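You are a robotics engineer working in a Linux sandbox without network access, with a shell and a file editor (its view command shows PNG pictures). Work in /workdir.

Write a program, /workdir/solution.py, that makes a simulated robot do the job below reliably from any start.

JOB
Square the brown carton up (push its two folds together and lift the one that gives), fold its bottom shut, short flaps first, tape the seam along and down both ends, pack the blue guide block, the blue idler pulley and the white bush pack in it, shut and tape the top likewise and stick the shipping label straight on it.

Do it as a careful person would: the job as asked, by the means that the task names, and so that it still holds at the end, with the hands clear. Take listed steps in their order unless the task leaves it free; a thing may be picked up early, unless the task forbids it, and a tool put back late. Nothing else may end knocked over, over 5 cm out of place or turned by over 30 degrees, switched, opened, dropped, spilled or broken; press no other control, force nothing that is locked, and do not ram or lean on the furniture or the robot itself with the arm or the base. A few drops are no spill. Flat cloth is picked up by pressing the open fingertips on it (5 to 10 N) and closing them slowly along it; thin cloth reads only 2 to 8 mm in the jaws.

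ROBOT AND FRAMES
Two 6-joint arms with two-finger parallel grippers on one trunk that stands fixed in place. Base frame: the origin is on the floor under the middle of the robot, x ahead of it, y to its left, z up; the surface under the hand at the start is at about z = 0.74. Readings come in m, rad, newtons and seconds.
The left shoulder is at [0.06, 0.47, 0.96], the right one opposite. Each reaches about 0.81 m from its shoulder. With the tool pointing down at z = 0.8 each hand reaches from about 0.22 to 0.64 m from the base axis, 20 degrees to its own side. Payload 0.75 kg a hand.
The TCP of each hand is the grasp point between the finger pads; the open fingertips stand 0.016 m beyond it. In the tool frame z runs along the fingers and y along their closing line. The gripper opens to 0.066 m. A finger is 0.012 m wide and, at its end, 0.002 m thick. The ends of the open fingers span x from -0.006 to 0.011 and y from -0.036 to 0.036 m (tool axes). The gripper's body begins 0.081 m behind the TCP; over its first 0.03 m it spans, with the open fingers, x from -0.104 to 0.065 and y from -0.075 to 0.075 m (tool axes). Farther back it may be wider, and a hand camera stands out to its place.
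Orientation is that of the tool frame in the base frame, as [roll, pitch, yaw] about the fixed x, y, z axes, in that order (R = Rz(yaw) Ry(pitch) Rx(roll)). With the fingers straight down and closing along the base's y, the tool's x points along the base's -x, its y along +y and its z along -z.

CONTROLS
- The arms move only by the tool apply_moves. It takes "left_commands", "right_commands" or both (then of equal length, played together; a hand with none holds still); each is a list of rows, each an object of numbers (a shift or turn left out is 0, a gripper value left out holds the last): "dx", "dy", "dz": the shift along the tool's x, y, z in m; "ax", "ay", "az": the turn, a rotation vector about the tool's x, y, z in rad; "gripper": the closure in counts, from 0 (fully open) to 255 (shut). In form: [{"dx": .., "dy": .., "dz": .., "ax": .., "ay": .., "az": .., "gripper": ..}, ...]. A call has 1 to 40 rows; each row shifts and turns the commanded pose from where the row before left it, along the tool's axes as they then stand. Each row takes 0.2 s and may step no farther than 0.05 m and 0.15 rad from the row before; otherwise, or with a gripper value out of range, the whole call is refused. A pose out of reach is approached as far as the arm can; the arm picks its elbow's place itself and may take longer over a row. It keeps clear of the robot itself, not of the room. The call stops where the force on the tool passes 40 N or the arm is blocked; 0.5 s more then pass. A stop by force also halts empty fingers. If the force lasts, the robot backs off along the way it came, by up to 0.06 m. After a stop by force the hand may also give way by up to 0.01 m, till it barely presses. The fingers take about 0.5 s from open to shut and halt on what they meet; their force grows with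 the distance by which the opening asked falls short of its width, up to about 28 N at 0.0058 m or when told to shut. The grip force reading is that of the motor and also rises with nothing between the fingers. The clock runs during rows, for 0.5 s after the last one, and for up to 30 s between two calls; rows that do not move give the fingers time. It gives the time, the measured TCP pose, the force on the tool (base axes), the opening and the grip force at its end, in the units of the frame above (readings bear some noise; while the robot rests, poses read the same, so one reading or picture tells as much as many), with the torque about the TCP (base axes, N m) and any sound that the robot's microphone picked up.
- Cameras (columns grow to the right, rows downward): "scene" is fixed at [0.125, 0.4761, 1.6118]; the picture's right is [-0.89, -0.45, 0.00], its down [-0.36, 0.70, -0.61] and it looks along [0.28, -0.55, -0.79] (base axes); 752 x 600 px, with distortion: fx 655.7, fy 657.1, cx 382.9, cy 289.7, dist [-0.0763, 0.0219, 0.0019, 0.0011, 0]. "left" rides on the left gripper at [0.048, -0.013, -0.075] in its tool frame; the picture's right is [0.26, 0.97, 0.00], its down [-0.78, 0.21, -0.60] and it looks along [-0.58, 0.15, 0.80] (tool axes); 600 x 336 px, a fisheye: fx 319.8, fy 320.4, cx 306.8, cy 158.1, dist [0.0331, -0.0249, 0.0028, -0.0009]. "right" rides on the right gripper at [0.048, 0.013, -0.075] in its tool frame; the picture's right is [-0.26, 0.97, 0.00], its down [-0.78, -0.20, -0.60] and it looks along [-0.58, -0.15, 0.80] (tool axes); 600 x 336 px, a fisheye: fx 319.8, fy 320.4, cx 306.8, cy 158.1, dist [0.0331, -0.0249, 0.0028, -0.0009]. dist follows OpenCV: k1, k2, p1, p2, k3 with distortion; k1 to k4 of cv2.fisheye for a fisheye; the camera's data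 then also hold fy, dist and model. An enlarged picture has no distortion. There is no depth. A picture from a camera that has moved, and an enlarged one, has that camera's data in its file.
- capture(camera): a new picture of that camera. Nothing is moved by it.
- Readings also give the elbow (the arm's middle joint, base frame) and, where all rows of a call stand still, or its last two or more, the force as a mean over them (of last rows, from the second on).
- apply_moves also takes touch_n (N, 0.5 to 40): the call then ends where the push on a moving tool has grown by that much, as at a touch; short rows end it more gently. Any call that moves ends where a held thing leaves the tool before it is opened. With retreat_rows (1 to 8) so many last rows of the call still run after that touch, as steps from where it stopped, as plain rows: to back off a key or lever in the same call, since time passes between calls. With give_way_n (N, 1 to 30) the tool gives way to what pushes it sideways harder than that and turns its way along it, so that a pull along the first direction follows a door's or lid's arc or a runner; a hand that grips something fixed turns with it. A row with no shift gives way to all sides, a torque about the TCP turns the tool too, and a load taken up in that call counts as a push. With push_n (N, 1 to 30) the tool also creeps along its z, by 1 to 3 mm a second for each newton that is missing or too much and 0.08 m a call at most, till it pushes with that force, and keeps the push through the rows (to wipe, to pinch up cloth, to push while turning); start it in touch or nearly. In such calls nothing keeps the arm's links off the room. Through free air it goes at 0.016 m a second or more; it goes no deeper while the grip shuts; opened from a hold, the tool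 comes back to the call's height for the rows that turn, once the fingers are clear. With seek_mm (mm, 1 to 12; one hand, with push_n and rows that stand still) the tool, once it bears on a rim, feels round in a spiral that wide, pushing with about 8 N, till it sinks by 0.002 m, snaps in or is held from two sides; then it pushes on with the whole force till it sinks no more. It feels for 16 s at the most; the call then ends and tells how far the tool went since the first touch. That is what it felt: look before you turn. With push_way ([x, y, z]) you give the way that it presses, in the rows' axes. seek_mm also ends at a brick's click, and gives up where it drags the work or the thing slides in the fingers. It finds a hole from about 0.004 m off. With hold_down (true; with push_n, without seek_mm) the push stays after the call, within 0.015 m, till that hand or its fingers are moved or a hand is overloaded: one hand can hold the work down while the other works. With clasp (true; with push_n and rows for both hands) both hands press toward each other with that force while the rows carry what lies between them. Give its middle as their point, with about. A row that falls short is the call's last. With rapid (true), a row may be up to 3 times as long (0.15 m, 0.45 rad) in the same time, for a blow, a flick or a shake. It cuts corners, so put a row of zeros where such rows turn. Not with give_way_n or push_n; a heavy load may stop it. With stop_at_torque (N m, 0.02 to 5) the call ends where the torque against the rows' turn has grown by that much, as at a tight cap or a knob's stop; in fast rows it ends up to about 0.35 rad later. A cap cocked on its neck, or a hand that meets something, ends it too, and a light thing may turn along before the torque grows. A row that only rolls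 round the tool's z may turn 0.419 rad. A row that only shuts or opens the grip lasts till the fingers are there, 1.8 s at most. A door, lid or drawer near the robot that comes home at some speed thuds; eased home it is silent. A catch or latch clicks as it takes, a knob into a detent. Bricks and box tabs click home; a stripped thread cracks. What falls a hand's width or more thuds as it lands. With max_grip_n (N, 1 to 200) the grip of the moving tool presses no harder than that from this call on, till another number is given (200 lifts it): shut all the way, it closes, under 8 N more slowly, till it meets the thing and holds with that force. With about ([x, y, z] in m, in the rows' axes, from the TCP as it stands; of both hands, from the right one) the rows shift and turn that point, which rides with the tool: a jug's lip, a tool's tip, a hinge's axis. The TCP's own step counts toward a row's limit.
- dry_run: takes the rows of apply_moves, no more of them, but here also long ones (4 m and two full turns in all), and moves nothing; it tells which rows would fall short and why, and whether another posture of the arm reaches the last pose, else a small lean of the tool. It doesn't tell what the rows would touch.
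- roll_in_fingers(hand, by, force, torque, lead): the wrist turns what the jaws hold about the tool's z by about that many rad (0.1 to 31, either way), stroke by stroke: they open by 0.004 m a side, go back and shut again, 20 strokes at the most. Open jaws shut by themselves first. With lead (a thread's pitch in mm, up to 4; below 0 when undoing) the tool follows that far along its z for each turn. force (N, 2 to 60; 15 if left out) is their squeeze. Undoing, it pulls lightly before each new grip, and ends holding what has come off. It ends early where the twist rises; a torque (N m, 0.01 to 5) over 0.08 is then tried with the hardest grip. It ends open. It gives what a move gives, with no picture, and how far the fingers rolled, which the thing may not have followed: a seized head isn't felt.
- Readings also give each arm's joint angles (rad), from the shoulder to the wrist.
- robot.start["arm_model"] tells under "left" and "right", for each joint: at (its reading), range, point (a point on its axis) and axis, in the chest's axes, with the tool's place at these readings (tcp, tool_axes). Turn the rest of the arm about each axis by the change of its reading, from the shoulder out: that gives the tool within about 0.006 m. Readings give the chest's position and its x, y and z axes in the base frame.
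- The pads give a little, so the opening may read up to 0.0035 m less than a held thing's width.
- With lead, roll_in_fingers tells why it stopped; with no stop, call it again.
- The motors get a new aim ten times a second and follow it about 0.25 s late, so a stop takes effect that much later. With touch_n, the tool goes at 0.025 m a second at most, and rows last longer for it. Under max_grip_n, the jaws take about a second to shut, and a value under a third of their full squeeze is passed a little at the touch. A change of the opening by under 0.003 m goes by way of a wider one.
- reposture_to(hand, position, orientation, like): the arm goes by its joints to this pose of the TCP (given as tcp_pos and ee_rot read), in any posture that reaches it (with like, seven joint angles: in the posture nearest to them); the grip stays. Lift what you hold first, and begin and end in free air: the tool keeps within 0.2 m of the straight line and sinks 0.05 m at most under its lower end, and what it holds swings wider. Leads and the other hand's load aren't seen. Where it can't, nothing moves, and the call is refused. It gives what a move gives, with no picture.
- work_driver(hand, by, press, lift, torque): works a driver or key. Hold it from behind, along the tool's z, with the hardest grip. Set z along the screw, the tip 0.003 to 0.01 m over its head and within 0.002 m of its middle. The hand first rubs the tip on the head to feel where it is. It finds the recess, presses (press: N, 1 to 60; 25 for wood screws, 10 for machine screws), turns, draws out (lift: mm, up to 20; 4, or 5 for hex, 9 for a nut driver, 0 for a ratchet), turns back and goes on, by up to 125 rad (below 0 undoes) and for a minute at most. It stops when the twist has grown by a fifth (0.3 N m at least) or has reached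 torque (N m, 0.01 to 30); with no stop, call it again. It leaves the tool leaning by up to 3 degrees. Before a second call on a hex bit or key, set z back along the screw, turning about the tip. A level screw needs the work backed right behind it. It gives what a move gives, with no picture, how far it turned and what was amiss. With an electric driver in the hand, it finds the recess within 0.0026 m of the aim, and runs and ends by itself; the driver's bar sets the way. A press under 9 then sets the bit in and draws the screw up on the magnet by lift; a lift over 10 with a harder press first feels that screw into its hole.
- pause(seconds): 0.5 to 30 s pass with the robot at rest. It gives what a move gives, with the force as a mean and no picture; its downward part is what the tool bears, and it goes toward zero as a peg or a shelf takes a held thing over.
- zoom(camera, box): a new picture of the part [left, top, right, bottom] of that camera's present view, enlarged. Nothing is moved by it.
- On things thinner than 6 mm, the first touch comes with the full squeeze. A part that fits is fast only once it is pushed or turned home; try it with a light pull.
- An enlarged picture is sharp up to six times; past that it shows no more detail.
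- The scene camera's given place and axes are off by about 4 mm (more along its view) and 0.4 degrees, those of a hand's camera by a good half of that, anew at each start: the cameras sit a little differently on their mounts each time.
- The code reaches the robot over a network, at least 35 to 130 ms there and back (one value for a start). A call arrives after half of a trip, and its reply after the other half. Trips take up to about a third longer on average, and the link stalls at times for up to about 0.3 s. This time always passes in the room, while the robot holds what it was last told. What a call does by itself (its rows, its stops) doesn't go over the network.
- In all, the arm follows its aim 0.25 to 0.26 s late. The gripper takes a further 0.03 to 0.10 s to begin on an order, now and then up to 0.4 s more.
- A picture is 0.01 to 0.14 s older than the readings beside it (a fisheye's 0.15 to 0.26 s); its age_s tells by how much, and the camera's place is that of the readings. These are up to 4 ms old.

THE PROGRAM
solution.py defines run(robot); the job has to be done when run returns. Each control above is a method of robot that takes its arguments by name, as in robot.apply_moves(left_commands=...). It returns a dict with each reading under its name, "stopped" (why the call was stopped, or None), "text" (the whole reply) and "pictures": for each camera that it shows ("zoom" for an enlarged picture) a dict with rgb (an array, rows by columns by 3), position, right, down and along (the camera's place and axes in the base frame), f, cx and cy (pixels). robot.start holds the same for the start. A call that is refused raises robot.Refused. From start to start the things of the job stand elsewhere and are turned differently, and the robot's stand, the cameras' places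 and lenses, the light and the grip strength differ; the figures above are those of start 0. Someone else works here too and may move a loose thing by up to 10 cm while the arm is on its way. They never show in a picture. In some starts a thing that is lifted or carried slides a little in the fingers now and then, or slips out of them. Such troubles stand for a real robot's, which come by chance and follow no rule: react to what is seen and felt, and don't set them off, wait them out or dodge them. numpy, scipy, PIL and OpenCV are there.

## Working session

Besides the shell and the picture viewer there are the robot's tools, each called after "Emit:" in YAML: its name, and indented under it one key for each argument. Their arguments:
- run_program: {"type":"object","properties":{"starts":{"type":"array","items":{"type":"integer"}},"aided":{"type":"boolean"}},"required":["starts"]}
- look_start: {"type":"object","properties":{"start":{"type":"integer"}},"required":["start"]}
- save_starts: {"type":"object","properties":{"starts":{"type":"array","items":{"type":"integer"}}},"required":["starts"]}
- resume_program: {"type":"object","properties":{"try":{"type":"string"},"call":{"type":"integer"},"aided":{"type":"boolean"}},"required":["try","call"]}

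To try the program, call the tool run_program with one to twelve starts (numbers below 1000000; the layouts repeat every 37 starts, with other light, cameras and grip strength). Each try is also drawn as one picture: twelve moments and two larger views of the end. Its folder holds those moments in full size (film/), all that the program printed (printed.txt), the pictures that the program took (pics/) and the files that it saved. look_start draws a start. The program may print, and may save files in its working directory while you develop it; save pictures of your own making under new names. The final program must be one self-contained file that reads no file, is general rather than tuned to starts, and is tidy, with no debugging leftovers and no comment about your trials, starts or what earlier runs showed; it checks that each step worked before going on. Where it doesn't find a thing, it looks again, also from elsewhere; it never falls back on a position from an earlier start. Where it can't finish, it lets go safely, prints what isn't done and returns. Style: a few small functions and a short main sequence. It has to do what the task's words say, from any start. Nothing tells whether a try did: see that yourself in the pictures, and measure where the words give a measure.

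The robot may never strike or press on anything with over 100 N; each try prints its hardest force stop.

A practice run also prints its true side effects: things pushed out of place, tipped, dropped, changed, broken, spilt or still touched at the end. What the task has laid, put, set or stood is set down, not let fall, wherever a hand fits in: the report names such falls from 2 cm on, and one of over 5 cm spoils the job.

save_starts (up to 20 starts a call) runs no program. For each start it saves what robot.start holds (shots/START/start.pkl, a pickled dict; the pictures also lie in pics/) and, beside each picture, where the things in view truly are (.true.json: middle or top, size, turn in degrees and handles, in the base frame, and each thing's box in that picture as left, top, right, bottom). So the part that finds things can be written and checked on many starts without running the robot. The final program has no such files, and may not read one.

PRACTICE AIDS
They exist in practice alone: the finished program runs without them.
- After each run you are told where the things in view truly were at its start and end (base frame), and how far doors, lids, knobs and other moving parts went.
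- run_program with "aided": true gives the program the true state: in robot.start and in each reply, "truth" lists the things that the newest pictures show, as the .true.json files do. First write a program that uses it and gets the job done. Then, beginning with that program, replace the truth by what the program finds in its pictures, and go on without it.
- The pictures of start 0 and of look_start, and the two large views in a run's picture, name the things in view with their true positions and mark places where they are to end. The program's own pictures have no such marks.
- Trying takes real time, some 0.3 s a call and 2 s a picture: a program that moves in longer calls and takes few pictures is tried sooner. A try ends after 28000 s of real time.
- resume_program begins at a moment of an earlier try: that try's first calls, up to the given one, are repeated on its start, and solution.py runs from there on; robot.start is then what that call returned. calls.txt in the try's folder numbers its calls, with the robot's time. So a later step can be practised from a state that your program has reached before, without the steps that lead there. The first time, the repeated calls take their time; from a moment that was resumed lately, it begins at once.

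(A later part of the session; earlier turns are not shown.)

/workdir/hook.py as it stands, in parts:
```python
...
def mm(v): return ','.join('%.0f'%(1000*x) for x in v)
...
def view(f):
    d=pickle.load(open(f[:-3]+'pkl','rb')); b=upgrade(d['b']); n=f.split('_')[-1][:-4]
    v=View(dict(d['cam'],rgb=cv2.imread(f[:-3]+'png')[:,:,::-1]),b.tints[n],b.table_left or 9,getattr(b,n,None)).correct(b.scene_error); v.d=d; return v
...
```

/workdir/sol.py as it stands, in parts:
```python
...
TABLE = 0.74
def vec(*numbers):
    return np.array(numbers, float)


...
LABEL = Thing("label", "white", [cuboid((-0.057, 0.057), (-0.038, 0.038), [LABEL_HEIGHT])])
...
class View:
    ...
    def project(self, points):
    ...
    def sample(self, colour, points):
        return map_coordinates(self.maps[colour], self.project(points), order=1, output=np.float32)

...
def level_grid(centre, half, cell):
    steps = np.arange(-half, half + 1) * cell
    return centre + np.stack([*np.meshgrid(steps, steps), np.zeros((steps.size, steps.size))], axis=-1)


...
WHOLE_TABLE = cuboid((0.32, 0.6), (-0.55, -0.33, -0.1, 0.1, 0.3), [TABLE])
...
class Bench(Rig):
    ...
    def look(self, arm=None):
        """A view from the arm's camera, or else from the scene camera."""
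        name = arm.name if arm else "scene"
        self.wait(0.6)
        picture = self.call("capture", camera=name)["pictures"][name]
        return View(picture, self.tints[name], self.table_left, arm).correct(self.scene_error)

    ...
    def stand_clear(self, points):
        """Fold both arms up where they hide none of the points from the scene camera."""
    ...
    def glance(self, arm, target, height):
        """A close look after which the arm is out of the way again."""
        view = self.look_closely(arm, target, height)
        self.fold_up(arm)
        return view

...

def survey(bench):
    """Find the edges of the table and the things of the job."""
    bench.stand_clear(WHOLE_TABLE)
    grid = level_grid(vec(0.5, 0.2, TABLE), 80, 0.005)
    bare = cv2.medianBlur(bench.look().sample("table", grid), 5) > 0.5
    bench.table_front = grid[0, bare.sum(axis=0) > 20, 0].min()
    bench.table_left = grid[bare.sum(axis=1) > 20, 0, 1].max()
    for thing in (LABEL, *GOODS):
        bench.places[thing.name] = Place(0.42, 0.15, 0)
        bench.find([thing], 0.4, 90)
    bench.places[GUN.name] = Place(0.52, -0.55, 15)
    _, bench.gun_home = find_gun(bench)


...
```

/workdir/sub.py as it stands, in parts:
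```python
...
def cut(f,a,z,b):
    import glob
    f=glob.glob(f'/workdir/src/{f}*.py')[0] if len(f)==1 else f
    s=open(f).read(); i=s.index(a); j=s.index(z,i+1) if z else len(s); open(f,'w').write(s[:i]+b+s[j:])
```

Emit:
run_program:
  starts: [45,52,19,25,145,146,22,140]
  aided: true

```text
start 45: the program ran to its end; ended at 104 s after 57 calls; force stops 0; side effects: none; picture: runs/129_start45/film.png
truly, at the start (base frame, m): brown carton middle [0.463, -0.121, 0.742], turned -95.0 degrees; blue guide block middle [0.334, 0.073, 0.754], turned -71.0 degrees; brown carton inside top [0.419, -0.117, 0.828], turned -95.0 degrees; blue idler pulley middle [0.316, 0.175, 0.753], turned -105.0 degrees; white bush pack middle [0.403, 0.222, 0.755], turned 66.0 degrees; shipping label middle [0.527, 0.203, 0.815], turned -95.0 degrees; brown carton left bottom flap middle [0.377, -0.079, 0.749], turned to 0.0 degrees (shut 90.0, open 0.0); brown carton front bottom flap middle [0.37, -0.113, 0.742], turned to 0.0 degrees (shut 90.0, open 0.0); brown carton left wall middle [0.466, -0.086, 0.749], turned to 2.0 degrees (shut 90.0, open 0.0); brown carton back bottom flap middle [0.355, -0.282, 0.752], turned to 0.0 degrees (shut 90.0, open 0.0); brown carton back wall middle [0.449, -0.29, 0.752], turned to 178.0 degrees (shut 90.0, open 0.0); brown carton left top flap middle [0.556, -0.094, 0.749], turned to 0.0 degrees (shut 90.0, open 0.0); brown carton front top flap middle [0.557, -0.129, 0.742], turned to 0.0 degrees (shut 90.0, open 0.0); brown carton back top flap middle [0.542, -0.298, 0.752], turned to 0.0 degrees (shut 90.0, open 0.0); label feeder middle [0.552, 0.201, 0.777], turned -95.0 degrees
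truly, at the end (base frame, m): brown carton middle [0.463, -0.121, 0.742], turned -95.0 degrees; blue guide block middle [0.334, 0.073, 0.754], turned -71.0 degrees; brown carton inside top [0.419, -0.117, 0.828], turned -95.0 degrees; blue idler pulley middle [0.316, 0.175, 0.753], turned -105.0 degrees; white bush pack middle [0.403, 0.222, 0.755], turned 66.0 degrees; shipping label middle [0.527, 0.203, 0.815], turned -95.0 degrees; brown carton right bottom flap middle [0.356, -0.318, 0.745], turned to -0.0 degrees (shut 90.0, open 0.0); red tape gun middle [0.49, -0.57, 0.769], turned 20.0 degrees; brown carton back bottom flap middle [0.355, -0.282, 0.752], turned to 0.0 degrees (shut 90.0, open 0.0); brown carton back wall middle [0.449, -0.29, 0.752], turned to 178.0 degrees (shut 90.0, open 0.0); brown carton back top flap middle [0.542, -0.298, 0.752], turned to 0.0 degrees (shut 90.0, open 0.0)
truly, parts that move: brown carton left bottom flap turns from 90 (shut) to 0 (open) degrees: 0 at the start, 0 to 0 on the way, 0 at the end; brown carton front bottom flap turns from 90 (shut) to 0 (open) degrees: 0 at the start, 0 to 0 on the way, 0 at the end; brown carton left wall turns from 90 (shut) to 0 (open) degrees: 2 at the start, 2 to 2 on the way, 2 at the end; brown carton back bottom flap turns from 90 (shut) to 0 (open) degrees: 0 at the start, 0 to 0 on the way, 0 at the end; brown carton back wall turns from 90 (shut) to 0 (open) degrees: 178 at the start, 178 to 178 on the way, 178 at the end; brown carton left top flap turns from 90 (shut) to 0 (open) degrees: 0 at the start, 0 to 0 on the way, 0 at the end; brown carton front top flap turns from 90 (shut) to 0 (open) degrees: 0 at the start, 0 to 0 on the way, 0 at the end; brown carton back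 top flap turns from 90 (shut) to 0 (open) degrees: 0 at the start, 0 to 0 on the way, 0 at the end
EDGE [(340, 235), (445, 235)]
DONE 104s call 57 C 456,-206,747 y-5 up-0 p-0 w2

start 52: the program ran to its end; ended at 112 s after 58 calls; force stops 0; side effects: none; picture: runs/129_start52/film.png
truly, at the start (base frame, m): brown carton middle [0.474, -0.139, 0.742], turned -84.0 degrees; blue guide block middle [0.478, 0.048, 0.754], turned -79.0 degrees; brown carton inside top [0.43, -0.144, 0.828], turned -84.0 degrees; blue idler pulley middle [0.378, 0.195, 0.753], turned 120.0 degrees; white bush pack middle [0.456, 0.157, 0.755], turned -85.0 degrees; shipping label middle [0.614, 0.207, 0.815], turned -119.0 degrees; brown carton left bottom flap middle [0.381, -0.113, 0.749], turned to 0.0 degrees (shut 90.0, open 0.0); brown carton front bottom flap middle [0.381, -0.148, 0.742], turned to 0.0 degrees (shut 90.0, open 0.0); brown carton left wall middle [0.471, -0.104, 0.749], turned to 2.0 degrees (shut 90.0, open 0.0); brown carton left top flap middle [0.56, -0.095, 0.749], turned to 0.0 degrees (shut 90.0, open 0.0); brown carton back bottom flap middle [0.398, -0.318, 0.752], turned to 0.0 degrees (shut 90.0, open 0.0); brown carton front top flap middle [0.568, -0.13, 0.742], turned to 0.0 degrees (shut 90.0, open 0.0); brown carton back wall middle [0.491, -0.308, 0.752], turned to 178.0 degrees (shut 90.0, open 0.0); brown carton back top flap middle [0.584, -0.299, 0.752], turned to 0.0 degrees (shut 90.0, open 0.0); label feeder middle [0.637, 0.194, 0.777], turned -119.0 degrees
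truly, at the end (base frame, m): brown carton middle [0.474, -0.139, 0.742], turned -84.0 degrees; blue guide block middle [0.478, 0.048, 0.754], turned -79.0 degrees; brown carton inside top [0.43, -0.144, 0.828], turned -84.0 degrees; blue idler pulley middle [0.378, 0.195, 0.753], turned 120.0 degrees; white bush pack middle [0.456, 0.157, 0.755], turned -85.0 degrees; shipping label middle [0.614, 0.207, 0.815], turned -119.0 degrees; brown carton back bottom flap middle [0.398, -0.318, 0.752], turned to 0.0 degrees (shut 90.0, open 0.0); brown carton back wall middle [0.491, -0.308, 0.752], turned to 178.0 degrees (shut 90.0, open 0.0); red tape gun middle [0.587, -0.496, 0.769], turned 28.0 degrees; brown carton back top flap middle [0.584, -0.299, 0.752], turned to 0.0 degrees (shut 90.0, open 0.0)
truly, parts that move: brown carton left bottom flap turns from 90 (shut) to 0 (open) degrees: 0 at the start, 0 to 0 on the way, 0 at the end; brown carton front bottom flap turns from 90 (shut) to 0 (open) degrees: 0 at the start, 0 to 0 on the way, 0 at the end; brown carton left wall turns from 90 (shut) to 0 (open) degrees: 2 at the start, 2 to 2 on the way, 2 at the end; brown carton left top flap turns from 90 (shut) to 0 (open) degrees: 0 at the start, 0 to 0 on the way, 0 at the end; brown carton back bottom flap turns from 90 (shut) to 0 (open) degrees: 0 at the start, 0 to 0 on the way, 0 at the end; brown carton front top flap turns from 90 (shut) to 0 (open) degrees: 0 at the start, 0 to 0 on the way, 0 at the end; brown carton back wall turns from 90 (shut) to 0 (open) degrees: 178 at the start, 178 to 178 on the way, 178 at the end; brown carton back top flap turns from 90 (shut) to 0 (open) degrees: 0 at the start, 0 to 0 on the way, 0 at the end
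EDGE [(405, 330), (455, 330)]
DONE 112s call 58 C 483,-223,747 y6 up-0 p-0 w2

start 19: the program ran to its end; ended at 103 s after 57 calls; force stops 0; side effects: none; picture: runs/129_start19/film.png
truly, at the start (base frame, m): brown carton middle [0.449, -0.067, 0.742], turned -87.0 degrees; blue guide block middle [0.45, 0.16, 0.754], turned -152.0 degrees; brown carton inside top [0.404, -0.07, 0.828], turned -87.0 degrees; blue idler pulley middle [0.389, 0.301, 0.753], turned 26.0 degrees; white bush pack middle [0.511, 0.335, 0.755], turned -12.0 degrees; shipping label middle [0.591, 0.191, 0.815], turned -96.0 degrees; label feeder middle [0.617, 0.188, 0.777], turned -96.0 degrees; brown carton left bottom flap middle [0.357, -0.037, 0.749], turned to 0.0 degrees (shut 90.0, open 0.0); brown carton front bottom flap middle [0.355, -0.072, 0.742], turned to 0.0 degrees (shut 90.0, open 0.0); brown carton left wall middle [0.447, -0.032, 0.749], turned to 2.0 degrees (shut 90.0, open 0.0); brown carton back bottom flap middle [0.364, -0.242, 0.752], turned to 0.0 degrees (shut 90.0, open 0.0); brown carton right bottom flap middle [0.369, -0.277, 0.745], turned to -0.0 degrees (shut 90.0, open 0.0); brown carton back wall middle [0.457, -0.237, 0.752], turned to 178.0 degrees (shut 90.0, open 0.0); brown carton left top flap middle [0.537, -0.028, 0.749], turned to 0.0 degrees (shut 90.0, open 0.0); brown carton front top flap middle [0.543, -0.063, 0.742], turned to 0.0 degrees (shut 90.0, open 0.0); brown carton back top flap middle [0.551, -0.232, 0.752], turned to 0.0 degrees (shut 90.0, open 0.0)
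truly, at the end (base frame, m): brown carton middle [0.449, -0.067, 0.742], turned -87.0 degrees; blue guide block middle [0.45, 0.16, 0.754], turned -152.0 degrees; brown carton inside top [0.404, -0.07, 0.828], turned -87.0 degrees; blue idler pulley middle [0.389, 0.301, 0.753], turned 26.0 degrees; white bush pack middle [0.511, 0.335, 0.755], turned -12.0 degrees; shipping label middle [0.591, 0.191, 0.815], turned -96.0 degrees; red tape gun middle [0.505, -0.497, 0.769], turned -2.0 degrees; brown carton right bottom flap middle [0.369, -0.277, 0.745], turned to -0.0 degrees (shut 90.0, open 0.0); brown carton back bottom flap middle [0.364, -0.242, 0.752], turned to 0.0 degrees (shut 90.0, open 0.0); brown carton back wall middle [0.457, -0.237, 0.752], turned to 178.0 degrees (shut 90.0, open 0.0)
truly, parts that move: brown carton left bottom flap turns from 90 (shut) to 0 (open) degrees: 0 at the start, 0 to 0 on the way, 0 at the end; brown carton front bottom flap turns from 90 (shut) to 0 (open) degrees: 0 at the start, 0 to 0 on the way, 0 at the end; brown carton left wall turns from 90 (shut) to 0 (open) degrees: 2 at the start, 2 to 2 on the way, 2 at the end; brown carton back bottom flap turns from 90 (shut) to 0 (open) degrees: 0 at the start, 0 to 0 on the way, 0 at the end; brown carton right bottom flap turns from 90 (shut) to 0 (open) degrees: -0 at the start, -0 to -0 on the way, -0 at the end; brown carton back wall turns from 90 (shut) to 0 (open) degrees: 178 at the start, 178 to 178 on the way, 178 at the end; brown carton left top flap turns from 90 (shut) to 0 (open) degrees: 0 at the start, 0 to 0 on the way, 0 at the end; brown carton front top flap turns from 90 (shut) to 0 (open) degrees: 0 at the start, 0 to 0 on the way, 0 at the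 end
EDGE [(395, 265), (500, 285)]
DONE 103s call 57 C 453,-152,747 y3 up0 p-0 w2

start 25: the program ran to its end; ended at 109 s after 57 calls; force stops 0; side effects: none; picture: runs/129_start25/film.png
truly, at the start (base frame, m): brown carton middle [0.332, -0.137, 0.742], turned -73.0 degrees; blue guide block middle [0.444, 0.079, 0.754], turned -110.0 degrees; brown carton inside top [0.289, -0.15, 0.828], turned -73.0 degrees; blue idler pulley middle [0.309, 0.186, 0.753], turned 127.0 degrees; white bush pack middle [0.29, 0.067, 0.755], turned 4.0 degrees; shipping label middle [0.597, 0.09, 0.815], turned -57.0 degrees; brown carton back wall middle [0.38, -0.3, 0.752], turned to 178.0 degrees (shut 90.0, open 0.0); brown carton left top flap middle [0.408, -0.077, 0.749], turned to 0.0 degrees (shut 90.0, open 0.0); brown carton back bottom flap middle [0.291, -0.327, 0.752], turned to 0.0 degrees (shut 90.0, open 0.0); brown carton left wall middle [0.322, -0.103, 0.749], turned to 2.0 degrees (shut 90.0, open 0.0); brown carton back top flap middle [0.47, -0.273, 0.752], turned to 0.0 degrees (shut 90.0, open 0.0); brown carton front bottom flap middle [0.242, -0.164, 0.742], turned to 0.0 degrees (shut 90.0, open 0.0); brown carton left bottom flap middle [0.236, -0.129, 0.749], turned to 0.0 degrees (shut 90.0, open 0.0); brown carton front top flap middle [0.422, -0.11, 0.742], turned to 0.0 degrees (shut 90.0, open 0.0); label feeder middle [0.618, 0.104, 0.777], turned -57.0 degrees
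truly, at the end (base frame, m): brown carton middle [0.332, -0.137, 0.742], turned -73.0 degrees; blue guide block middle [0.444, 0.079, 0.754], turned -110.0 degrees; brown carton inside top [0.289, -0.15, 0.828], turned -73.0 degrees; blue idler pulley middle [0.309, 0.186, 0.753], turned 127.0 degrees; white bush pack middle [0.29, 0.067, 0.755], turned 4.0 degrees; shipping label middle [0.597, 0.09, 0.815], turned -57.0 degrees; brown carton back bottom flap middle [0.291, -0.327, 0.752], turned to 0.0 degrees (shut 90.0, open 0.0); red tape gun middle [0.45, -0.581, 0.769], turned -10.0 degrees; brown carton back wall middle [0.38, -0.3, 0.752], turned to 178.0 degrees (shut 90.0, open 0.0); brown carton back top flap middle [0.47, -0.273, 0.752], turned to 0.0 degrees (shut 90.0, open 0.0)
truly, parts that move: brown carton back wall turns from 90 (shut) to 0 (open) degrees: 178 at the start, 178 to 178 on the way, 178 at the end; brown carton left top flap turns from 90 (shut) to 0 (open) degrees: 0 at the start, 0 to 0 on the way, 0 at the end; brown carton back bottom flap turns from 90 (shut) to 0 (open) degrees: 0 at the start, 0 to 0 on the way, 0 at the end; brown carton left wall turns from 90 (shut) to 0 (open) degrees: 2 at the start, 2 to 2 on the way, 2 at the end; brown carton back top flap turns from 90 (shut) to 0 (open) degrees: 0 at the start, 0 to 0 on the way, 0 at the end; brown carton front bottom flap turns from 90 (shut) to 0 (open) degrees: 0 at the start, 0 to 0 on the way, 0 at the end; brown carton left bottom flap turns from 90 (shut) to 0 (open) degrees: 0 at the start, 0 to 0 on the way, 0 at the end; brown carton front top flap turns from 90 (shut) to 0 (open) degrees: 0 at the start, 0 to 0 on the way, 0 at the end
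EDGE [(395, 250), (455, 230)]
DONE 109s call 57 C 356,-218,747 y17 up0 p-0 w2

start 145: the program ran to its end; ended at 113 s after 58 calls; force stops 0; side effects: none; picture: runs/129_start145/film.png
truly, at the start (base frame, m): brown carton middle [0.47, -0.165, 0.742], turned -90.0 degrees; blue guide block middle [0.323, 0.011, 0.754], turned -167.0 degrees; brown carton inside top [0.425, -0.165, 0.828], turned -90.0 degrees; blue idler pulley middle [0.343, 0.168, 0.753], turned 130.0 degrees; white bush pack middle [0.469, 0.218, 0.755], turned -168.0 degrees; shipping label middle [0.585, 0.07, 0.815], turned -90.0 degrees; brown carton front bottom flap middle [0.376, -0.165, 0.742], turned to 0.0 degrees (shut 90.0, open 0.0); brown carton left bottom flap middle [0.38, -0.13, 0.749], turned to 0.0 degrees (shut 90.0, open 0.0); brown carton back bottom flap middle [0.376, -0.335, 0.752], turned to 0.0 degrees (shut 90.0, open 0.0); brown carton left wall middle [0.47, -0.13, 0.749], turned to 2.0 degrees (shut 90.0, open 0.0); brown carton back wall middle [0.47, -0.335, 0.752], turned to 178.0 degrees (shut 90.0, open 0.0); brown carton left top flap middle [0.56, -0.13, 0.749], turned to 0.0 degrees (shut 90.0, open 0.0); brown carton front top flap middle [0.564, -0.165, 0.742], turned to 0.0 degrees (shut 90.0, open 0.0); brown carton back top flap middle [0.564, -0.335, 0.752], turned to 0.0 degrees (shut 90.0, open 0.0); label feeder middle [0.611, 0.07, 0.777], turned -90.0 degrees
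truly, at the end (base frame, m): brown carton middle [0.47, -0.165, 0.742], turned -90.0 degrees; blue guide block middle [0.323, 0.011, 0.754], turned -167.0 degrees; brown carton inside top [0.425, -0.165, 0.828], turned -90.0 degrees; blue idler pulley middle [0.343, 0.168, 0.753], turned 130.0 degrees; white bush pack middle [0.469, 0.218, 0.755], turned -168.0 degrees; shipping label middle [0.585, 0.07, 0.815], turned -90.0 degrees; brown carton back bottom flap middle [0.376, -0.335, 0.752], turned to 0.0 degrees (shut 90.0, open 0.0); red tape gun middle [0.484, -0.586, 0.769], turned 10.0 degrees; brown carton back wall middle [0.47, -0.335, 0.752], turned to 178.0 degrees (shut 90.0, open 0.0); brown carton back top flap middle [0.564, -0.335, 0.752], turned to 0.0 degrees (shut 90.0, open 0.0); brown carton front bottom flap middle [0.376, -0.165, 0.742], turned to 0.0 degrees (shut 90.0, open 0.0)
truly, parts that move: brown carton front bottom flap turns from 90 (shut) to 0 (open) degrees: 0 at the start, 0 to 0 on the way, 0 at the end; brown carton left bottom flap turns from 90 (shut) to 0 (open) degrees: 0 at the start, 0 to 0 on the way, 0 at the end; brown carton back bottom flap turns from 90 (shut) to 0 (open) degrees: 0 at the start, 0 to 0 on the way, 0 at the end; brown carton left wall turns from 90 (shut) to 0 (open) degrees: 2 at the start, 2 to 2 on the way, 2 at the end; brown carton back wall turns from 90 (shut) to 0 (open) degrees: 178 at the start, 178 to 178 on the way, 178 at the end; brown carton left top flap turns from 90 (shut) to 0 (open) degrees: 0 at the start, 0 to 0 on the way, 0 at the end; brown carton front top flap turns from 90 (shut) to 0 (open) degrees: 0 at the start, 0 to 0 on the way, 0 at the end; brown carton back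 top flap turns from 90 (shut) to 0 (open) degrees: 0 at the start, 0 to 0 on the way, 0 at the end
EDGE [(360, 280), (400, 285)]
DONE 113s call 58 C 470,-250,747 y0 up-0 p-0 w2

start 146: the program ran to its end; ended at 107 s after 58 calls; force stops 0; side effects: none; picture: runs/129_start146/film.png
truly, at the start (base frame, m): brown carton middle [0.471, -0.071, 0.742], turned -84.0 degrees; blue guide block middle [0.477, 0.097, 0.754], turned 92.0 degrees; brown carton inside top [0.427, -0.076, 0.829], turned -84.0 degrees; blue idler pulley middle [0.345, 0.13, 0.753], turned -32.0 degrees; white bush pack middle [0.459, 0.184, 0.755], turned 50.0 degrees; shipping label middle [0.576, 0.24, 0.815], turned -79.0 degrees; brown carton left bottom flap middle [0.378, -0.046, 0.749], turned to 0.0 degrees (shut 90.0, open 0.0); brown carton front bottom flap middle [0.378, -0.081, 0.742], turned to 0.0 degrees (shut 90.0, open 0.0); brown carton left wall middle [0.467, -0.036, 0.749], turned to 2.0 degrees (shut 90.0, open 0.0); brown carton back bottom flap middle [0.397, -0.25, 0.752], turned to 0.0 degrees (shut 90.0, open 0.0); brown carton back wall middle [0.49, -0.24, 0.752], turned to 178.0 degrees (shut 90.0, open 0.0); brown carton left top flap middle [0.557, -0.026, 0.749], turned to 0.0 degrees (shut 90.0, open 0.0); brown carton front top flap middle [0.564, -0.061, 0.742], turned to 0.0 degrees (shut 90.0, open 0.0); brown carton back top flap middle [0.583, -0.229, 0.752], turned to 0.0 degrees (shut 90.0, open 0.0); label feeder middle [0.602, 0.245, 0.777], turned -79.0 degrees; red tape gun middle [0.477, -0.434, 0.769], turned 19.0 degrees
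truly, at the end (base frame, m): brown carton middle [0.471, -0.071, 0.742], turned -84.0 degrees; blue guide block middle [0.477, 0.097, 0.754], turned 92.0 degrees; brown carton inside top [0.427, -0.076, 0.829], turned -84.0 degrees; blue idler pulley middle [0.345, 0.13, 0.753], turned -32.0 degrees; white bush pack middle [0.459, 0.184, 0.755], turned 50.0 degrees; shipping label middle [0.576, 0.24, 0.815], turned -79.0 degrees; red tape gun middle [0.477, -0.434, 0.769], turned 19.0 degrees; brown carton back bottom flap middle [0.397, -0.25, 0.752], turned to 0.0 degrees (shut 90.0, open 0.0); brown carton back wall middle [0.49, -0.24, 0.752], turned to 178.0 degrees (shut 90.0, open 0.0)
truly, parts that move: brown carton left bottom flap turns from 90 (shut) to 0 (open) degrees: 0 at the start, 0 to 0 on the way, 0 at the end; brown carton front bottom flap turns from 90 (shut) to 0 (open) degrees: 0 at the start, 0 to 0 on the way, 0 at the end; brown carton left wall turns from 90 (shut) to 0 (open) degrees: 2 at the start, 2 to 2 on the way, 2 at the end; brown carton back bottom flap turns from 90 (shut) to 0 (open) degrees: 0 at the start, 0 to 0 on the way, 0 at the end; brown carton back wall turns from 90 (shut) to 0 (open) degrees: 178 at the start, 178 to 178 on the way, 178 at the end; brown carton left top flap turns from 90 (shut) to 0 (open) degrees: 0 at the start, 0 to 0 on the way, 0 at the end; brown carton front top flap turns from 90 (shut) to 0 (open) degrees: 0 at the start, 0 to 0 on the way, 0 at the end; brown carton back top flap turns from 90 (shut) to 0 (open) degrees: 0 at the start, 0 to 0 on the way, 0 at the end
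EDGE [(340, 290), (500, 280)]
DONE 107s call 58 C 481,-155,747 y6 up-0 p-0 w2

start 22: the program ran to its end; ended at 107 s after 58 calls; force stops 0; side effects: none; picture: runs/129_start22/film.png
truly, at the start (base frame, m): brown carton middle [0.483, -0.27, 0.742], turned -101.0 degrees; blue guide block middle [0.423, -0.068, 0.754], turned -90.0 degrees; brown carton inside top [0.439, -0.262, 0.828], turned -101.0 degrees; blue idler pulley middle [0.286, -0.126, 0.753], turned -55.0 degrees; white bush pack middle [0.298, 0.075, 0.755], turned -11.0 degrees; shipping label middle [0.504, 0.071, 0.815], turned -92.0 degrees; brown carton back wall middle [0.451, -0.437, 0.752], turned to 178.0 degrees (shut 90.0, open 0.0); brown carton back bottom flap middle [0.359, -0.419, 0.752], turned to 0.0 degrees (shut 90.0, open 0.0); brown carton front bottom flap middle [0.391, -0.252, 0.742], turned to 0.0 degrees (shut 90.0, open 0.0); brown carton back top flap middle [0.543, -0.455, 0.752], turned to 0.0 degrees (shut 90.0, open 0.0); brown carton left wall middle [0.49, -0.236, 0.749], turned to 2.0 degrees (shut 90.0, open 0.0); brown carton left bottom flap middle [0.402, -0.218, 0.749], turned to 0.0 degrees (shut 90.0, open 0.0); brown carton front top flap middle [0.575, -0.288, 0.742], turned to 0.0 degrees (shut 90.0, open 0.0); brown carton left top flap middle [0.578, -0.253, 0.749], turned to 0.0 degrees (shut 90.0, open 0.0); leaflet middle [0.723, -0.323, 0.873], turned -105.0 degrees; label feeder middle [0.53, 0.07, 0.777], turned -92.0 degrees
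truly, at the end (base frame, m): brown carton middle [0.483, -0.27, 0.742], turned -101.0 degrees; blue guide block middle [0.423, -0.068, 0.754], turned -90.0 degrees; brown carton inside top [0.439, -0.262, 0.828], turned -101.0 degrees; blue idler pulley middle [0.286, -0.126, 0.753], turned -55.0 degrees; white bush pack middle [0.298, 0.075, 0.755], turned -11.0 degrees; shipping label middle [0.504, 0.071, 0.815], turned -92.0 degrees; brown carton back bottom flap middle [0.359, -0.419, 0.752], turned to 0.0 degrees (shut 90.0, open 0.0); brown carton back wall middle [0.451, -0.437, 0.752], turned to 178.0 degrees (shut 90.0, open 0.0); red tape gun middle [0.382, -0.686, 0.769], turned 28.0 degrees; brown carton back top flap middle [0.543, -0.455, 0.752], turned to 0.0 degrees (shut 90.0, open 0.0); brown carton front bottom flap middle [0.391, -0.252, 0.742], turned to 0.0 degrees (shut 90.0, open 0.0); brown carton left bottom flap middle [0.402, -0.218, 0.749], turned to 0.0 degrees (shut 90.0, open 0.0); brown carton left wall middle [0.49, -0.236, 0.749], turned to 2.0 degrees (shut 90.0, open 0.0); brown carton front top flap middle [0.575, -0.288, 0.742], turned to 0.0 degrees (shut 90.0, open 0.0)
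truly, parts that move: brown carton back wall turns from 90 (shut) to 0 (open) degrees: 178 at the start, 178 to 178 on the way, 178 at the end; brown carton back bottom flap turns from 90 (shut) to 0 (open) degrees: 0 at the start, 0 to 0 on the way, 0 at the end; brown carton front bottom flap turns from 90 (shut) to 0 (open) degrees: 0 at the start, 0 to 0 on the way, 0 at the end; brown carton back top flap turns from 90 (shut) to 0 (open) degrees: 0 at the start, 0 to 0 on the way, 0 at the end; brown carton left wall turns from 90 (shut) to 0 (open) degrees: 2 at the start, 2 to 2 on the way, 2 at the end; brown carton left bottom flap turns from 90 (shut) to 0 (open) degrees: 0 at the start, 0 to 0 on the way, 0 at the end; brown carton front top flap turns from 90 (shut) to 0 (open) degrees: 0 at the start, 0 to 0 on the way, 0 at the end; brown carton left top flap turns from 90 (shut) to 0 (open) degrees: 0 at the start, 0 to 0 on the way, 0 at the end
EDGE [(350, 185), (350, 195)]
DONE 107s call 58 C 467,-354,747 y-11 up-0 p-0 w2

start 140: the program ran to its end; ended at 105 s after 57 calls; force stops 0; side effects: none; picture: runs/129_start140/film.png
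truly, at the start (base frame, m): brown carton middle [0.402, -0.255, 0.742], turned -61.0 degrees; blue guide block middle [0.496, 0.026, 0.754], turned -53.0 degrees; brown carton inside top [0.363, -0.276, 0.828], turned -61.0 degrees; blue idler pulley middle [0.406, 0.129, 0.753], turned -1.0 degrees; white bush pack middle [0.51, 0.188, 0.755], turned -49.0 degrees; shipping label middle [0.656, -0.092, 0.815], turned -85.0 degrees; brown carton left wall middle [0.385, -0.224, 0.749], turned to 2.0 degrees (shut 90.0, open 0.0); brown carton left bottom flap middle [0.306, -0.267, 0.749], turned to 0.0 degrees (shut 90.0, open 0.0); brown carton front bottom flap middle [0.32, -0.3, 0.742], turned to 0.0 degrees (shut 90.0, open 0.0); brown carton left top flap middle [0.464, -0.181, 0.749], turned to 0.0 degrees (shut 90.0, open 0.0); brown carton front top flap middle [0.485, -0.21, 0.742], turned to 0.0 degrees (shut 90.0, open 0.0); brown carton back wall middle [0.484, -0.404, 0.752], turned to 178.0 degrees (shut 90.0, open 0.0); brown carton back bottom flap middle [0.401, -0.449, 0.752], turned to 0.0 degrees (shut 90.0, open 0.0); brown carton back top flap middle [0.566, -0.359, 0.752], turned to 0.0 degrees (shut 90.0, open 0.0); label feeder middle [0.682, -0.089, 0.777], turned -85.0 degrees; red tape gun middle [0.532, -0.61, 0.769], turned 26.0 degrees
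truly, at the end (base frame, m): brown carton middle [0.402, -0.255, 0.742], turned -61.0 degrees; blue guide block middle [0.496, 0.026, 0.754], turned -53.0 degrees; brown carton inside top [0.363, -0.276, 0.828], turned -61.0 degrees; blue idler pulley middle [0.406, 0.129, 0.753], turned -1.0 degrees; white bush pack middle [0.51, 0.188, 0.755], turned -49.0 degrees; shipping label middle [0.656, -0.092, 0.815], turned -85.0 degrees; brown carton back bottom flap middle [0.401, -0.449, 0.752], turned to 0.0 degrees (shut 90.0, open 0.0); brown carton back wall middle [0.484, -0.404, 0.752], turned to 178.0 degrees (shut 90.0, open 0.0); brown carton front bottom flap middle [0.32, -0.3, 0.742], turned to 0.0 degrees (shut 90.0, open 0.0); brown carton left bottom flap middle [0.306, -0.267, 0.749], turned to 0.0 degrees (shut 90.0, open 0.0); red tape gun middle [0.532, -0.61, 0.769], turned 26.0 degrees; brown carton left wall middle [0.385, -0.224, 0.749], turned to 2.0 degrees (shut 90.0, open 0.0); brown carton back top flap middle [0.566, -0.359, 0.752], turned to 0.0 degrees (shut 90.0, open 0.0); brown carton front top flap middle [0.485, -0.21, 0.742], turned to 0.0 degrees (shut 90.0, open 0.0)
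truly, parts that move: brown carton left wall turns from 90 (shut) to 0 (open) degrees: 2 at the start, 2 to 2 on the way, 2 at the end; brown carton left bottom flap turns from 90 (shut) to 0 (open) degrees: 0 at the start, 0 to 0 on the way, 0 at the end; brown carton front bottom flap turns from 90 (shut) to 0 (open) degrees: 0 at the start, 0 to 0 on the way, 0 at the end; brown carton left top flap turns from 90 (shut) to 0 (open) degrees: 0 at the start, 0 to 0 on the way, 0 at the end; brown carton front top flap turns from 90 (shut) to 0 (open) degrees: 0 at the start, 0 to 0 on the way, 0 at the end; brown carton back wall turns from 90 (shut) to 0 (open) degrees: 178 at the start, 178 to 178 on the way, 178 at the end; brown carton back bottom flap turns from 90 (shut) to 0 (open) degrees: 0 at the start, 0 to 0 on the way, 0 at the end; brown carton back top flap turns from 90 (shut) to 0 (open) degrees: 0 at the start, 0 to 0 on the way, 0 at the end
EDGE [(350, 270), (350, 290)]
DONE 105s call 57 C 443,-329,747 y29 up-0 p-0 w2
```

```bash
cd /workdir; cat > tmp/d.py <<'E'
import sys,glob; sys.path.insert(0,'/workdir')
from hook import *
R=[]
for n in 146,140:
    f=sorted(glob.glob(f'runs/129_start{n}/my/*left.png'))[-1]; v=view(f); im=cv2.imread(f)
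    for y,c in (.35,(255,0,0)),(.4,(0,255,0)),(.5,(0,0,255)):
        r,cc=v.project(np.linspace(vec(.28,y,TABLE),vec(.8,y,TABLE),30)); cv2.polylines(im,[np.c_[cc,r].astype(np.int32)],False,c,1)
    R.append(im)
cv2.imwrite('tmp/a.png',np.hstack(R))
E
python3 tmp/d.py
```

```text
(no output)
```

View /workdir/tmp/a.png

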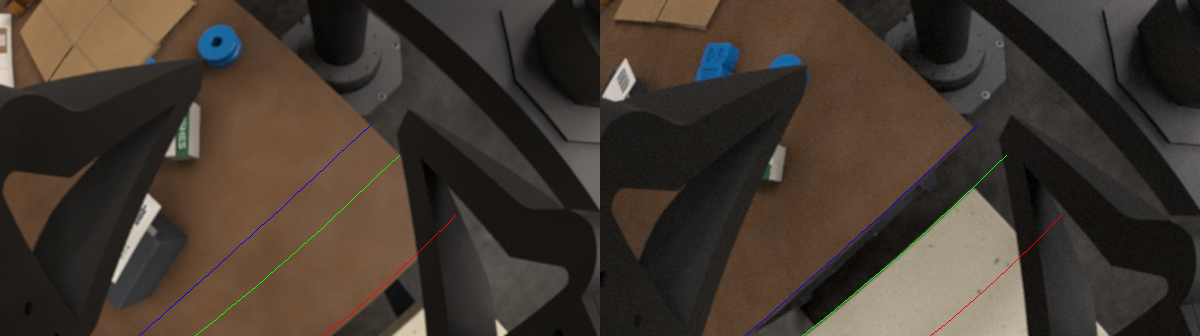

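```bash
cd /workdir; cat > tmp/e.py <<'E'
import sys; sys.path.insert(0,'/workdir')
from sub import *
cut('d','def survey(','    for thing in (LABEL','''def table_edges(bench):
    """The table's front edge and its left one, which is the first gap in its colour."""
    bench.stand_clear(WHOLE_TABLE)
    grid = level_grid(vec(0.5, 0.2, TABLE), 80, 0.005)
    views = filter(None, [bench.look(), bench.glance(bench.left, vec(0.42, 0.38, TABLE), 0.38)])
    bare = np.any([cv2.medianBlur(view.sample("table", grid), 5) > 0.5 for view in views], axis=0)
    xs, ys = grid[0, :, 0], grid[:, 0, 1]
    return xs[bare.sum(axis=0) > 20].min(), ys[(bare.sum(axis=1) <= 20) & (ys > 0.33)].min(initial=ys[-1]) - 0.005


def survey(bench):
    """Find the edges of the table and the things of the job."""
    bench.table_front, bench.table_left = table_edges(bench)
''')
E
python3 tmp/e.py; python3 build.py; cat > tmp/d.py <<'E'
import sys,glob; sys.path.insert(0,'/workdir')
from hook import *
for n in 45,52,19,25,145,146,22,140:
    g=lambda k:view(sorted(glob.glob(f'runs/129_start{n}/my/*{k}.png'))[-1])
    b=type('B',(),dict(left=0,stand_clear=lambda *a:0,look=lambda *a:g('scene'),glance=lambda *a:g('left')))()
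    print(n,mm(table_edges(b)))
E
python3 tmp/d.py; python3 tmp/mc_spot.py 9 | cut -c1-250; sed -n 1,200p src/a_core.py | grep -n "def \|^class " | head -50
```

```text
45 235,445
52 330,455
19 265,500
25 230,455
145 280,400
146 280,500
22 185,350
140 270,350
4 505,225 ['PICK guide block 3 off 0.000 -1.00']
15 460,325 ['PICK idler pulley 18 off 0.000 -0.91']
16 500,280 ['PICK bush pack 6 off 0.015 -1.00']
24 520,225 ['PICK bush pack 21 off 0.000 -0.91']
36 415,280 ['PICK bush pack 13 off -0.015 -1.00']
20:class Failed(Exception):
31:def vec(*numbers):
35:def norm(v):
39:def unit(v):
43:def sin(angle):
47:def cos(angle):
51:def wrap(angle, period=360):
55:def bearing(v):
59:def rotation(vector):
63:def rotation_vector(matrix):
67:def turn(axis, angle):
71:def pointing(heading, dip, roll=0):
76:def frame(z, towards_x):
81:def cuboid(xs, ys, zs):
85:def cylinder(x, y, radius, zs):
89:def clearance(points, solids):
95:def gap_between(one, other):
102:class Place(NamedTuple):
109:    def axes(self):
112:    def at(self, x=0.0, y=0.0, z=0.0):
115:    def shifted(self, x, y):
118:    def to_world(self, points):
121:    def to_local(self, points):
124:    def is_near(self, other, distance, angle):
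127:    def clear_of(self, solid, corners, room, shift):
132:    def towards(self, other, share):
154:class Pose(NamedTuple):
163:    def but(self, shift=ZERO, **changes):
166:    def slack(self, shift=ZERO, **changes):
169:    def backed(self, distance, **changes):
172:    def towards(self, goal, share):
178:    def to_world(self, points):
181:    def meets_stand(self):
184:    def rows_to(self, goal):
190:def joint_legs(start, goal):
```

Emit:
run_program:
  starts: [146,151,168,169,170,171,172,173,174,175,176,177]
  aided: true

```text
start 146: the program ran to its end; ended at 1533 s after 626 calls; force stops 0; side effects: none; picture: runs/130_start146/film.png
truly, at the start (base frame, m): brown carton middle [0.471, -0.071, 0.742], turned -84.0 degrees; blue guide block middle [0.477, 0.097, 0.754], turned 92.0 degrees; brown carton inside top [0.427, -0.076, 0.829], turned -84.0 degrees; blue idler pulley middle [0.345, 0.13, 0.753], turned -32.0 degrees; white bush pack middle [0.459, 0.184, 0.755], turned 50.0 degrees; shipping label middle [0.576, 0.24, 0.815], turned -79.0 degrees; brown carton left bottom flap middle [0.378, -0.046, 0.749], turned to 0.0 degrees (shut 90.0, open 0.0); brown carton front bottom flap middle [0.378, -0.081, 0.742], turned to 0.0 degrees (shut 90.0, open 0.0); brown carton left wall middle [0.467, -0.036, 0.749], turned to 2.0 degrees (shut 90.0, open 0.0); brown carton back bottom flap middle [0.397, -0.25, 0.752], turned to 0.0 degrees (shut 90.0, open 0.0); brown carton back wall middle [0.49, -0.24, 0.752], turned to 178.0 degrees (shut 90.0, open 0.0); brown carton left top flap middle [0.557, -0.026, 0.749], turned to 0.0 degrees (shut 90.0, open 0.0); brown carton front top flap middle [0.564, -0.061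, 0.742], turned to 0.0 degrees (shut 90.0, open 0.0); brown carton back top flap middle [0.583, -0.229, 0.752], turned to 0.0 degrees (shut 90.0, open 0.0); label feeder middle [0.602, 0.245, 0.777], turned -79.0 degrees; red tape gun middle [0.477, -0.434, 0.769], turned 19.0 degrees
truly, at the end (base frame, m): brown carton middle [0.443, -0.107, 0.792], turned -48.0 degrees; shipping label middle [0.411, -0.137, 0.845], turned -138.0 degrees; red tape gun middle [0.477, -0.433, 0.769], turned 19.0 degrees; brown carton right top flap middle [0.432, -0.225, 0.836], turned to 94.7 degrees (shut 90.0, open 0.0); brown carton right wall middle [0.461, -0.256, 0.792], turned to 89.3 degrees (shut 90.0, open 0.0); brown carton back top flap middle [0.347, -0.196, 0.843], turned to 90.0 degrees (shut 90.0, open 0.0); brown carton back wall middle [0.316, -0.225, 0.792], turned to 90.7 degrees (shut 90.0, open 0.0); brown carton front top flap middle [0.411, -0.136, 0.843], turned to 90.3 degrees (shut 90.0, open 0.0); brown carton left wall middle [0.297, -0.076, 0.792], turned to 89.3 degrees (shut 90.0, open 0.0); leaflet middle [0.794, -0.295, 0.873], turned -100.0 degrees
truly, parts that move: brown carton left bottom flap turns from 90 (shut) to 0 (open) degrees: 0 at the start, 0 to 149.9 on the way, 89.7 at the end; brown carton front bottom flap turns from 90 (shut) to 0 (open) degrees: 0 at the start, 0 to 90.3 on the way, 90 at the end; brown carton left wall turns from 90 (shut) to 0 (open) degrees: 2 at the start, 2 to 135 on the way, 89.3 at the end; brown carton back bottom flap turns from 90 (shut) to 0 (open) degrees: 0 at the start, 0 to 90.5 on the way, 90 at the end; brown carton back wall turns from 90 (shut) to 0 (open) degrees: 178 at the start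, 45 to 178 on the way, 90.7 at the end; brown carton left top flap turns from 90 (shut) to 0 (open) degrees: 0 at the start, 0 to 135.3 on the way, 90 at the end; brown carton front top flap turns from 90 (shut) to 0 (open) degrees: 0 at the start, -0.4 to 90.3 on the way, 90.3 at the end; brown carton back top flap turns from 90 (shut) to 0 (open) degrees: 0 at the start, -1.9 to 90.3 on the way, 90 at the end
DONE 1533s call 626 C 379,-166,792 y42 up90 p-0 w89 bt90 fb90 ft90 lt90 rt94

start 151: the program ran to its end; ended at 1387 s after 561 calls; force stops 0; side effects: none; picture: runs/130_start151/film.png
truly, at the start (base frame, m): brown carton middle [0.49, -0.172, 0.742], turned -75.0 degrees; blue guide block middle [0.449, 0.083, 0.754], turned -141.0 degrees; brown carton inside top [0.447, -0.184, 0.828], turned -75.0 degrees; blue idler pulley middle [0.318, 0.234, 0.753], turned 58.0 degrees; white bush pack middle [0.319, 0.038, 0.755], turned -160.0 degrees; shipping label middle [0.576, 0.068, 0.815], turned -78.0 degrees; brown carton back bottom flap middle [0.442, -0.36, 0.752], turned to 0.0 degrees (shut 90.0, open 0.0); brown carton back wall middle [0.533, -0.336, 0.752], turned to 178.0 degrees (shut 90.0, open 0.0); brown carton right bottom flap middle [0.455, -0.393, 0.745], turned to -0.0 degrees (shut 90.0, open 0.0); brown carton right wall middle [0.542, -0.371, 0.745], turned to 2.0 degrees (shut 90.0, open 0.0); brown carton front bottom flap middle [0.399, -0.196, 0.742], turned to 0.0 degrees (shut 90.0, open 0.0); brown carton back top flap middle [0.624, -0.312, 0.752], turned to 0.0 degrees (shut 90.0, open 0.0); brown carton left bottom flap middle [0.394, -0.161, 0.749], turned to 0.0 degrees (shut 90.0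, open 0.0); brown carton left wall middle [0.481, -0.138, 0.749], turned to 2.0 degrees (shut 90.0, open 0.0); brown carton front top flap middle [0.581, -0.148, 0.742], turned to 0.0 degrees (shut 90.0, open 0.0); brown carton left top flap middle [0.568, -0.115, 0.749], turned to 0.0 degrees (shut 90.0, open 0.0)
truly, at the end (base frame, m): brown carton middle [0.469, -0.113, 0.792], turned -53.0 degrees; shipping label middle [0.44, -0.145, 0.845], turned -143.0 degrees; red tape gun middle [0.512, -0.603, 0.769], turned -6.0 degrees; brown carton right wall middle [0.474, -0.264, 0.792], turned to 88.8 degrees (shut 90.0, open 0.0); brown carton right top flap middle [0.448, -0.23, 0.839], turned to 90.1 degrees (shut 90.0, open 0.0); brown carton back top flap middle [0.367, -0.195, 0.843], turned to 90.1 degrees (shut 90.0, open 0.0); brown carton back wall middle [0.333, -0.221, 0.792], turned to 91.2 degrees (shut 90.0, open 0.0); leaflet middle [0.8, -0.381, 0.873], turned -93.0 degrees; brown carton front top flap middle [0.435, -0.139, 0.843], turned to 90.3 degrees (shut 90.0, open 0.0)
truly, parts that move: brown carton back bottom flap turns from 90 (shut) to 0 (open) degrees: 0 at the start, 0 to 90.5 on the way, 90 at the end; brown carton back wall turns from 90 (shut) to 0 (open) degrees: 178 at the start, 45 to 178 on the way, 91.2 at the end; brown carton right bottom flap turns from 90 (shut) to 0 (open) degrees: -0 at the start, -0 to 156.9 on the way, 89.7 at the end; brown carton right wall turns from 90 (shut) to 0 (open) degrees: 2 at the start, 2 to 135 on the way, 88.8 at the end; brown carton front bottom flap turns from 90 (shut) to 0 (open) degrees: 0 at the start, 0 to 90.3 on the way, 90 at the end; brown carton back top flap turns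 from 90 (shut) to 0 (open) degrees: 0 at the start, -1.6 to 90.3 on the way, 90.1 at the end; brown carton left bottom flap turns from 90 (shut) to 0 (open) degrees: 0 at the start, 0 to 150 on the way, 89.7 at the end; brown carton left wall turns from 90 (shut) to 0 (open) degrees: 2 at the start, 2 to 135 on the way, 88.8 at the end
DONE 1387s call 561 C 401,-167,792 y37 up90 p0 w89 bt90 ft90 rt90

start 168: the program ran to its end; ended at 1443 s after 594 calls; force stops 0; side effects: none; picture: runs/130_start168/film.png
truly, at the start (base frame, m): brown carton middle [0.382, -0.138, 0.742], turned -76.0 degrees; blue guide block middle [0.436, 0.115, 0.754], turned 141.0 degrees; brown carton inside top [0.339, -0.149, 0.828], turned -76.0 degrees; blue idler pulley middle [0.315, 0.044, 0.753], turned -171.0 degrees; white bush pack middle [0.304, 0.262, 0.755], turned -17.0 degrees; shipping label middle [0.61, 0.032, 0.815], turned -91.0 degrees; brown carton back wall middle [0.422, -0.303, 0.752], turned to 178.0 degrees (shut 90.0, open 0.0); brown carton back bottom flap middle [0.331, -0.325, 0.752], turned to 0.0 degrees (shut 90.0, open 0.0); brown carton front bottom flap middle [0.291, -0.16, 0.742], turned to 0.0 degrees (shut 90.0, open 0.0); brown carton left bottom flap middle [0.286, -0.125, 0.749], turned to 0.0 degrees (shut 90.0, open 0.0); brown carton left wall middle [0.374, -0.104, 0.749], turned to 2.0 degrees (shut 90.0, open 0.0); brown carton right bottom flap middle [0.343, -0.358, 0.745], turned to -0.0 degrees (shut 90.0, open 0.0); brown carton right wall middle [0.43, -0.338, 0.745], turned to 2.0 degrees (shut 90.0, open 0.0); brown carton back top flap middle [0.513, -0.281, 0.752], turned to 0.0 degrees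 (shut 90.0, open 0.0); brown carton front top flap middle [0.473, -0.116, 0.742], turned to 0.0 degrees (shut 90.0, open 0.0); brown carton left top flap middle [0.461, -0.083, 0.749], turned to 0.0 degrees (shut 90.0, open 0.0)
truly, at the end (base frame, m): brown carton middle [0.467, -0.102, 0.792], turned -52.0 degrees; shipping label middle [0.436, -0.129, 0.845], turned -143.0 degrees; red tape gun middle [0.515, -0.505, 0.769], turned 35.0 degrees; brown carton right top flap middle [0.448, -0.218, 0.839], turned to 90.4 degrees (shut 90.0, open 0.0); brown carton right wall middle [0.475, -0.252, 0.792], turned to 89.5 degrees (shut 90.0, open 0.0); brown carton back top flap middle [0.365, -0.183, 0.843], turned to 90.1 degrees (shut 90.0, open 0.0); brown carton back wall middle [0.331, -0.21, 0.792], turned to 90.5 degrees (shut 90.0, open 0.0); brown carton front top flap middle [0.433, -0.128, 0.843], turned to 90.3 degrees (shut 90.0, open 0.0); brown carton left top flap middle [0.351, -0.094, 0.838], turned to 92.2 degrees (shut 90.0, open 0.0); leaflet middle [0.815, -0.297, 0.873], turned -93.0 degrees
truly, parts that move: brown carton back wall turns from 90 (shut) to 0 (open) degrees: 178 at the start, 45 to 178 on the way, 90.5 at the end; brown carton back bottom flap turns from 90 (shut) to 0 (open) degrees: 0 at the start, 0 to 90.6 on the way, 90 at the end; brown carton front bottom flap turns from 90 (shut) to 0 (open) degrees: 0 at the start, 0 to 90.6 on the way, 90 at the end; brown carton left bottom flap turns from 90 (shut) to 0 (open) degrees: 0 at the start, 0 to 150.5 on the way, 89.8 at the end; brown carton left wall turns from 90 (shut) to 0 (open) degrees: 2 at the start, 2 to 135 on the way, 89.5 at the end; brown carton right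 bottom flap turns from 90 (shut) to 0 (open) degrees: -0 at the start, -0 to 155.5 on the way, 89.7 at the end; brown carton right wall turns from 90 (shut) to 0 (open) degrees: 2 at the start, 2 to 135 on the way, 89.5 at the end; brown carton back top flap turns from 90 (shut) to 0 (open) degrees: 0 at the start, -1.8 to 90.4 on the way, 90.1 at the end
DONE 1443s call 594 C 399,-156,792 y38 up90 p0 w90 bt90 ft90 lt92 rt90

start 169: the program ran to its end; ended at 1315 s after 555 calls; force stops 0; side effects: none; picture: runs/130_start169/film.png
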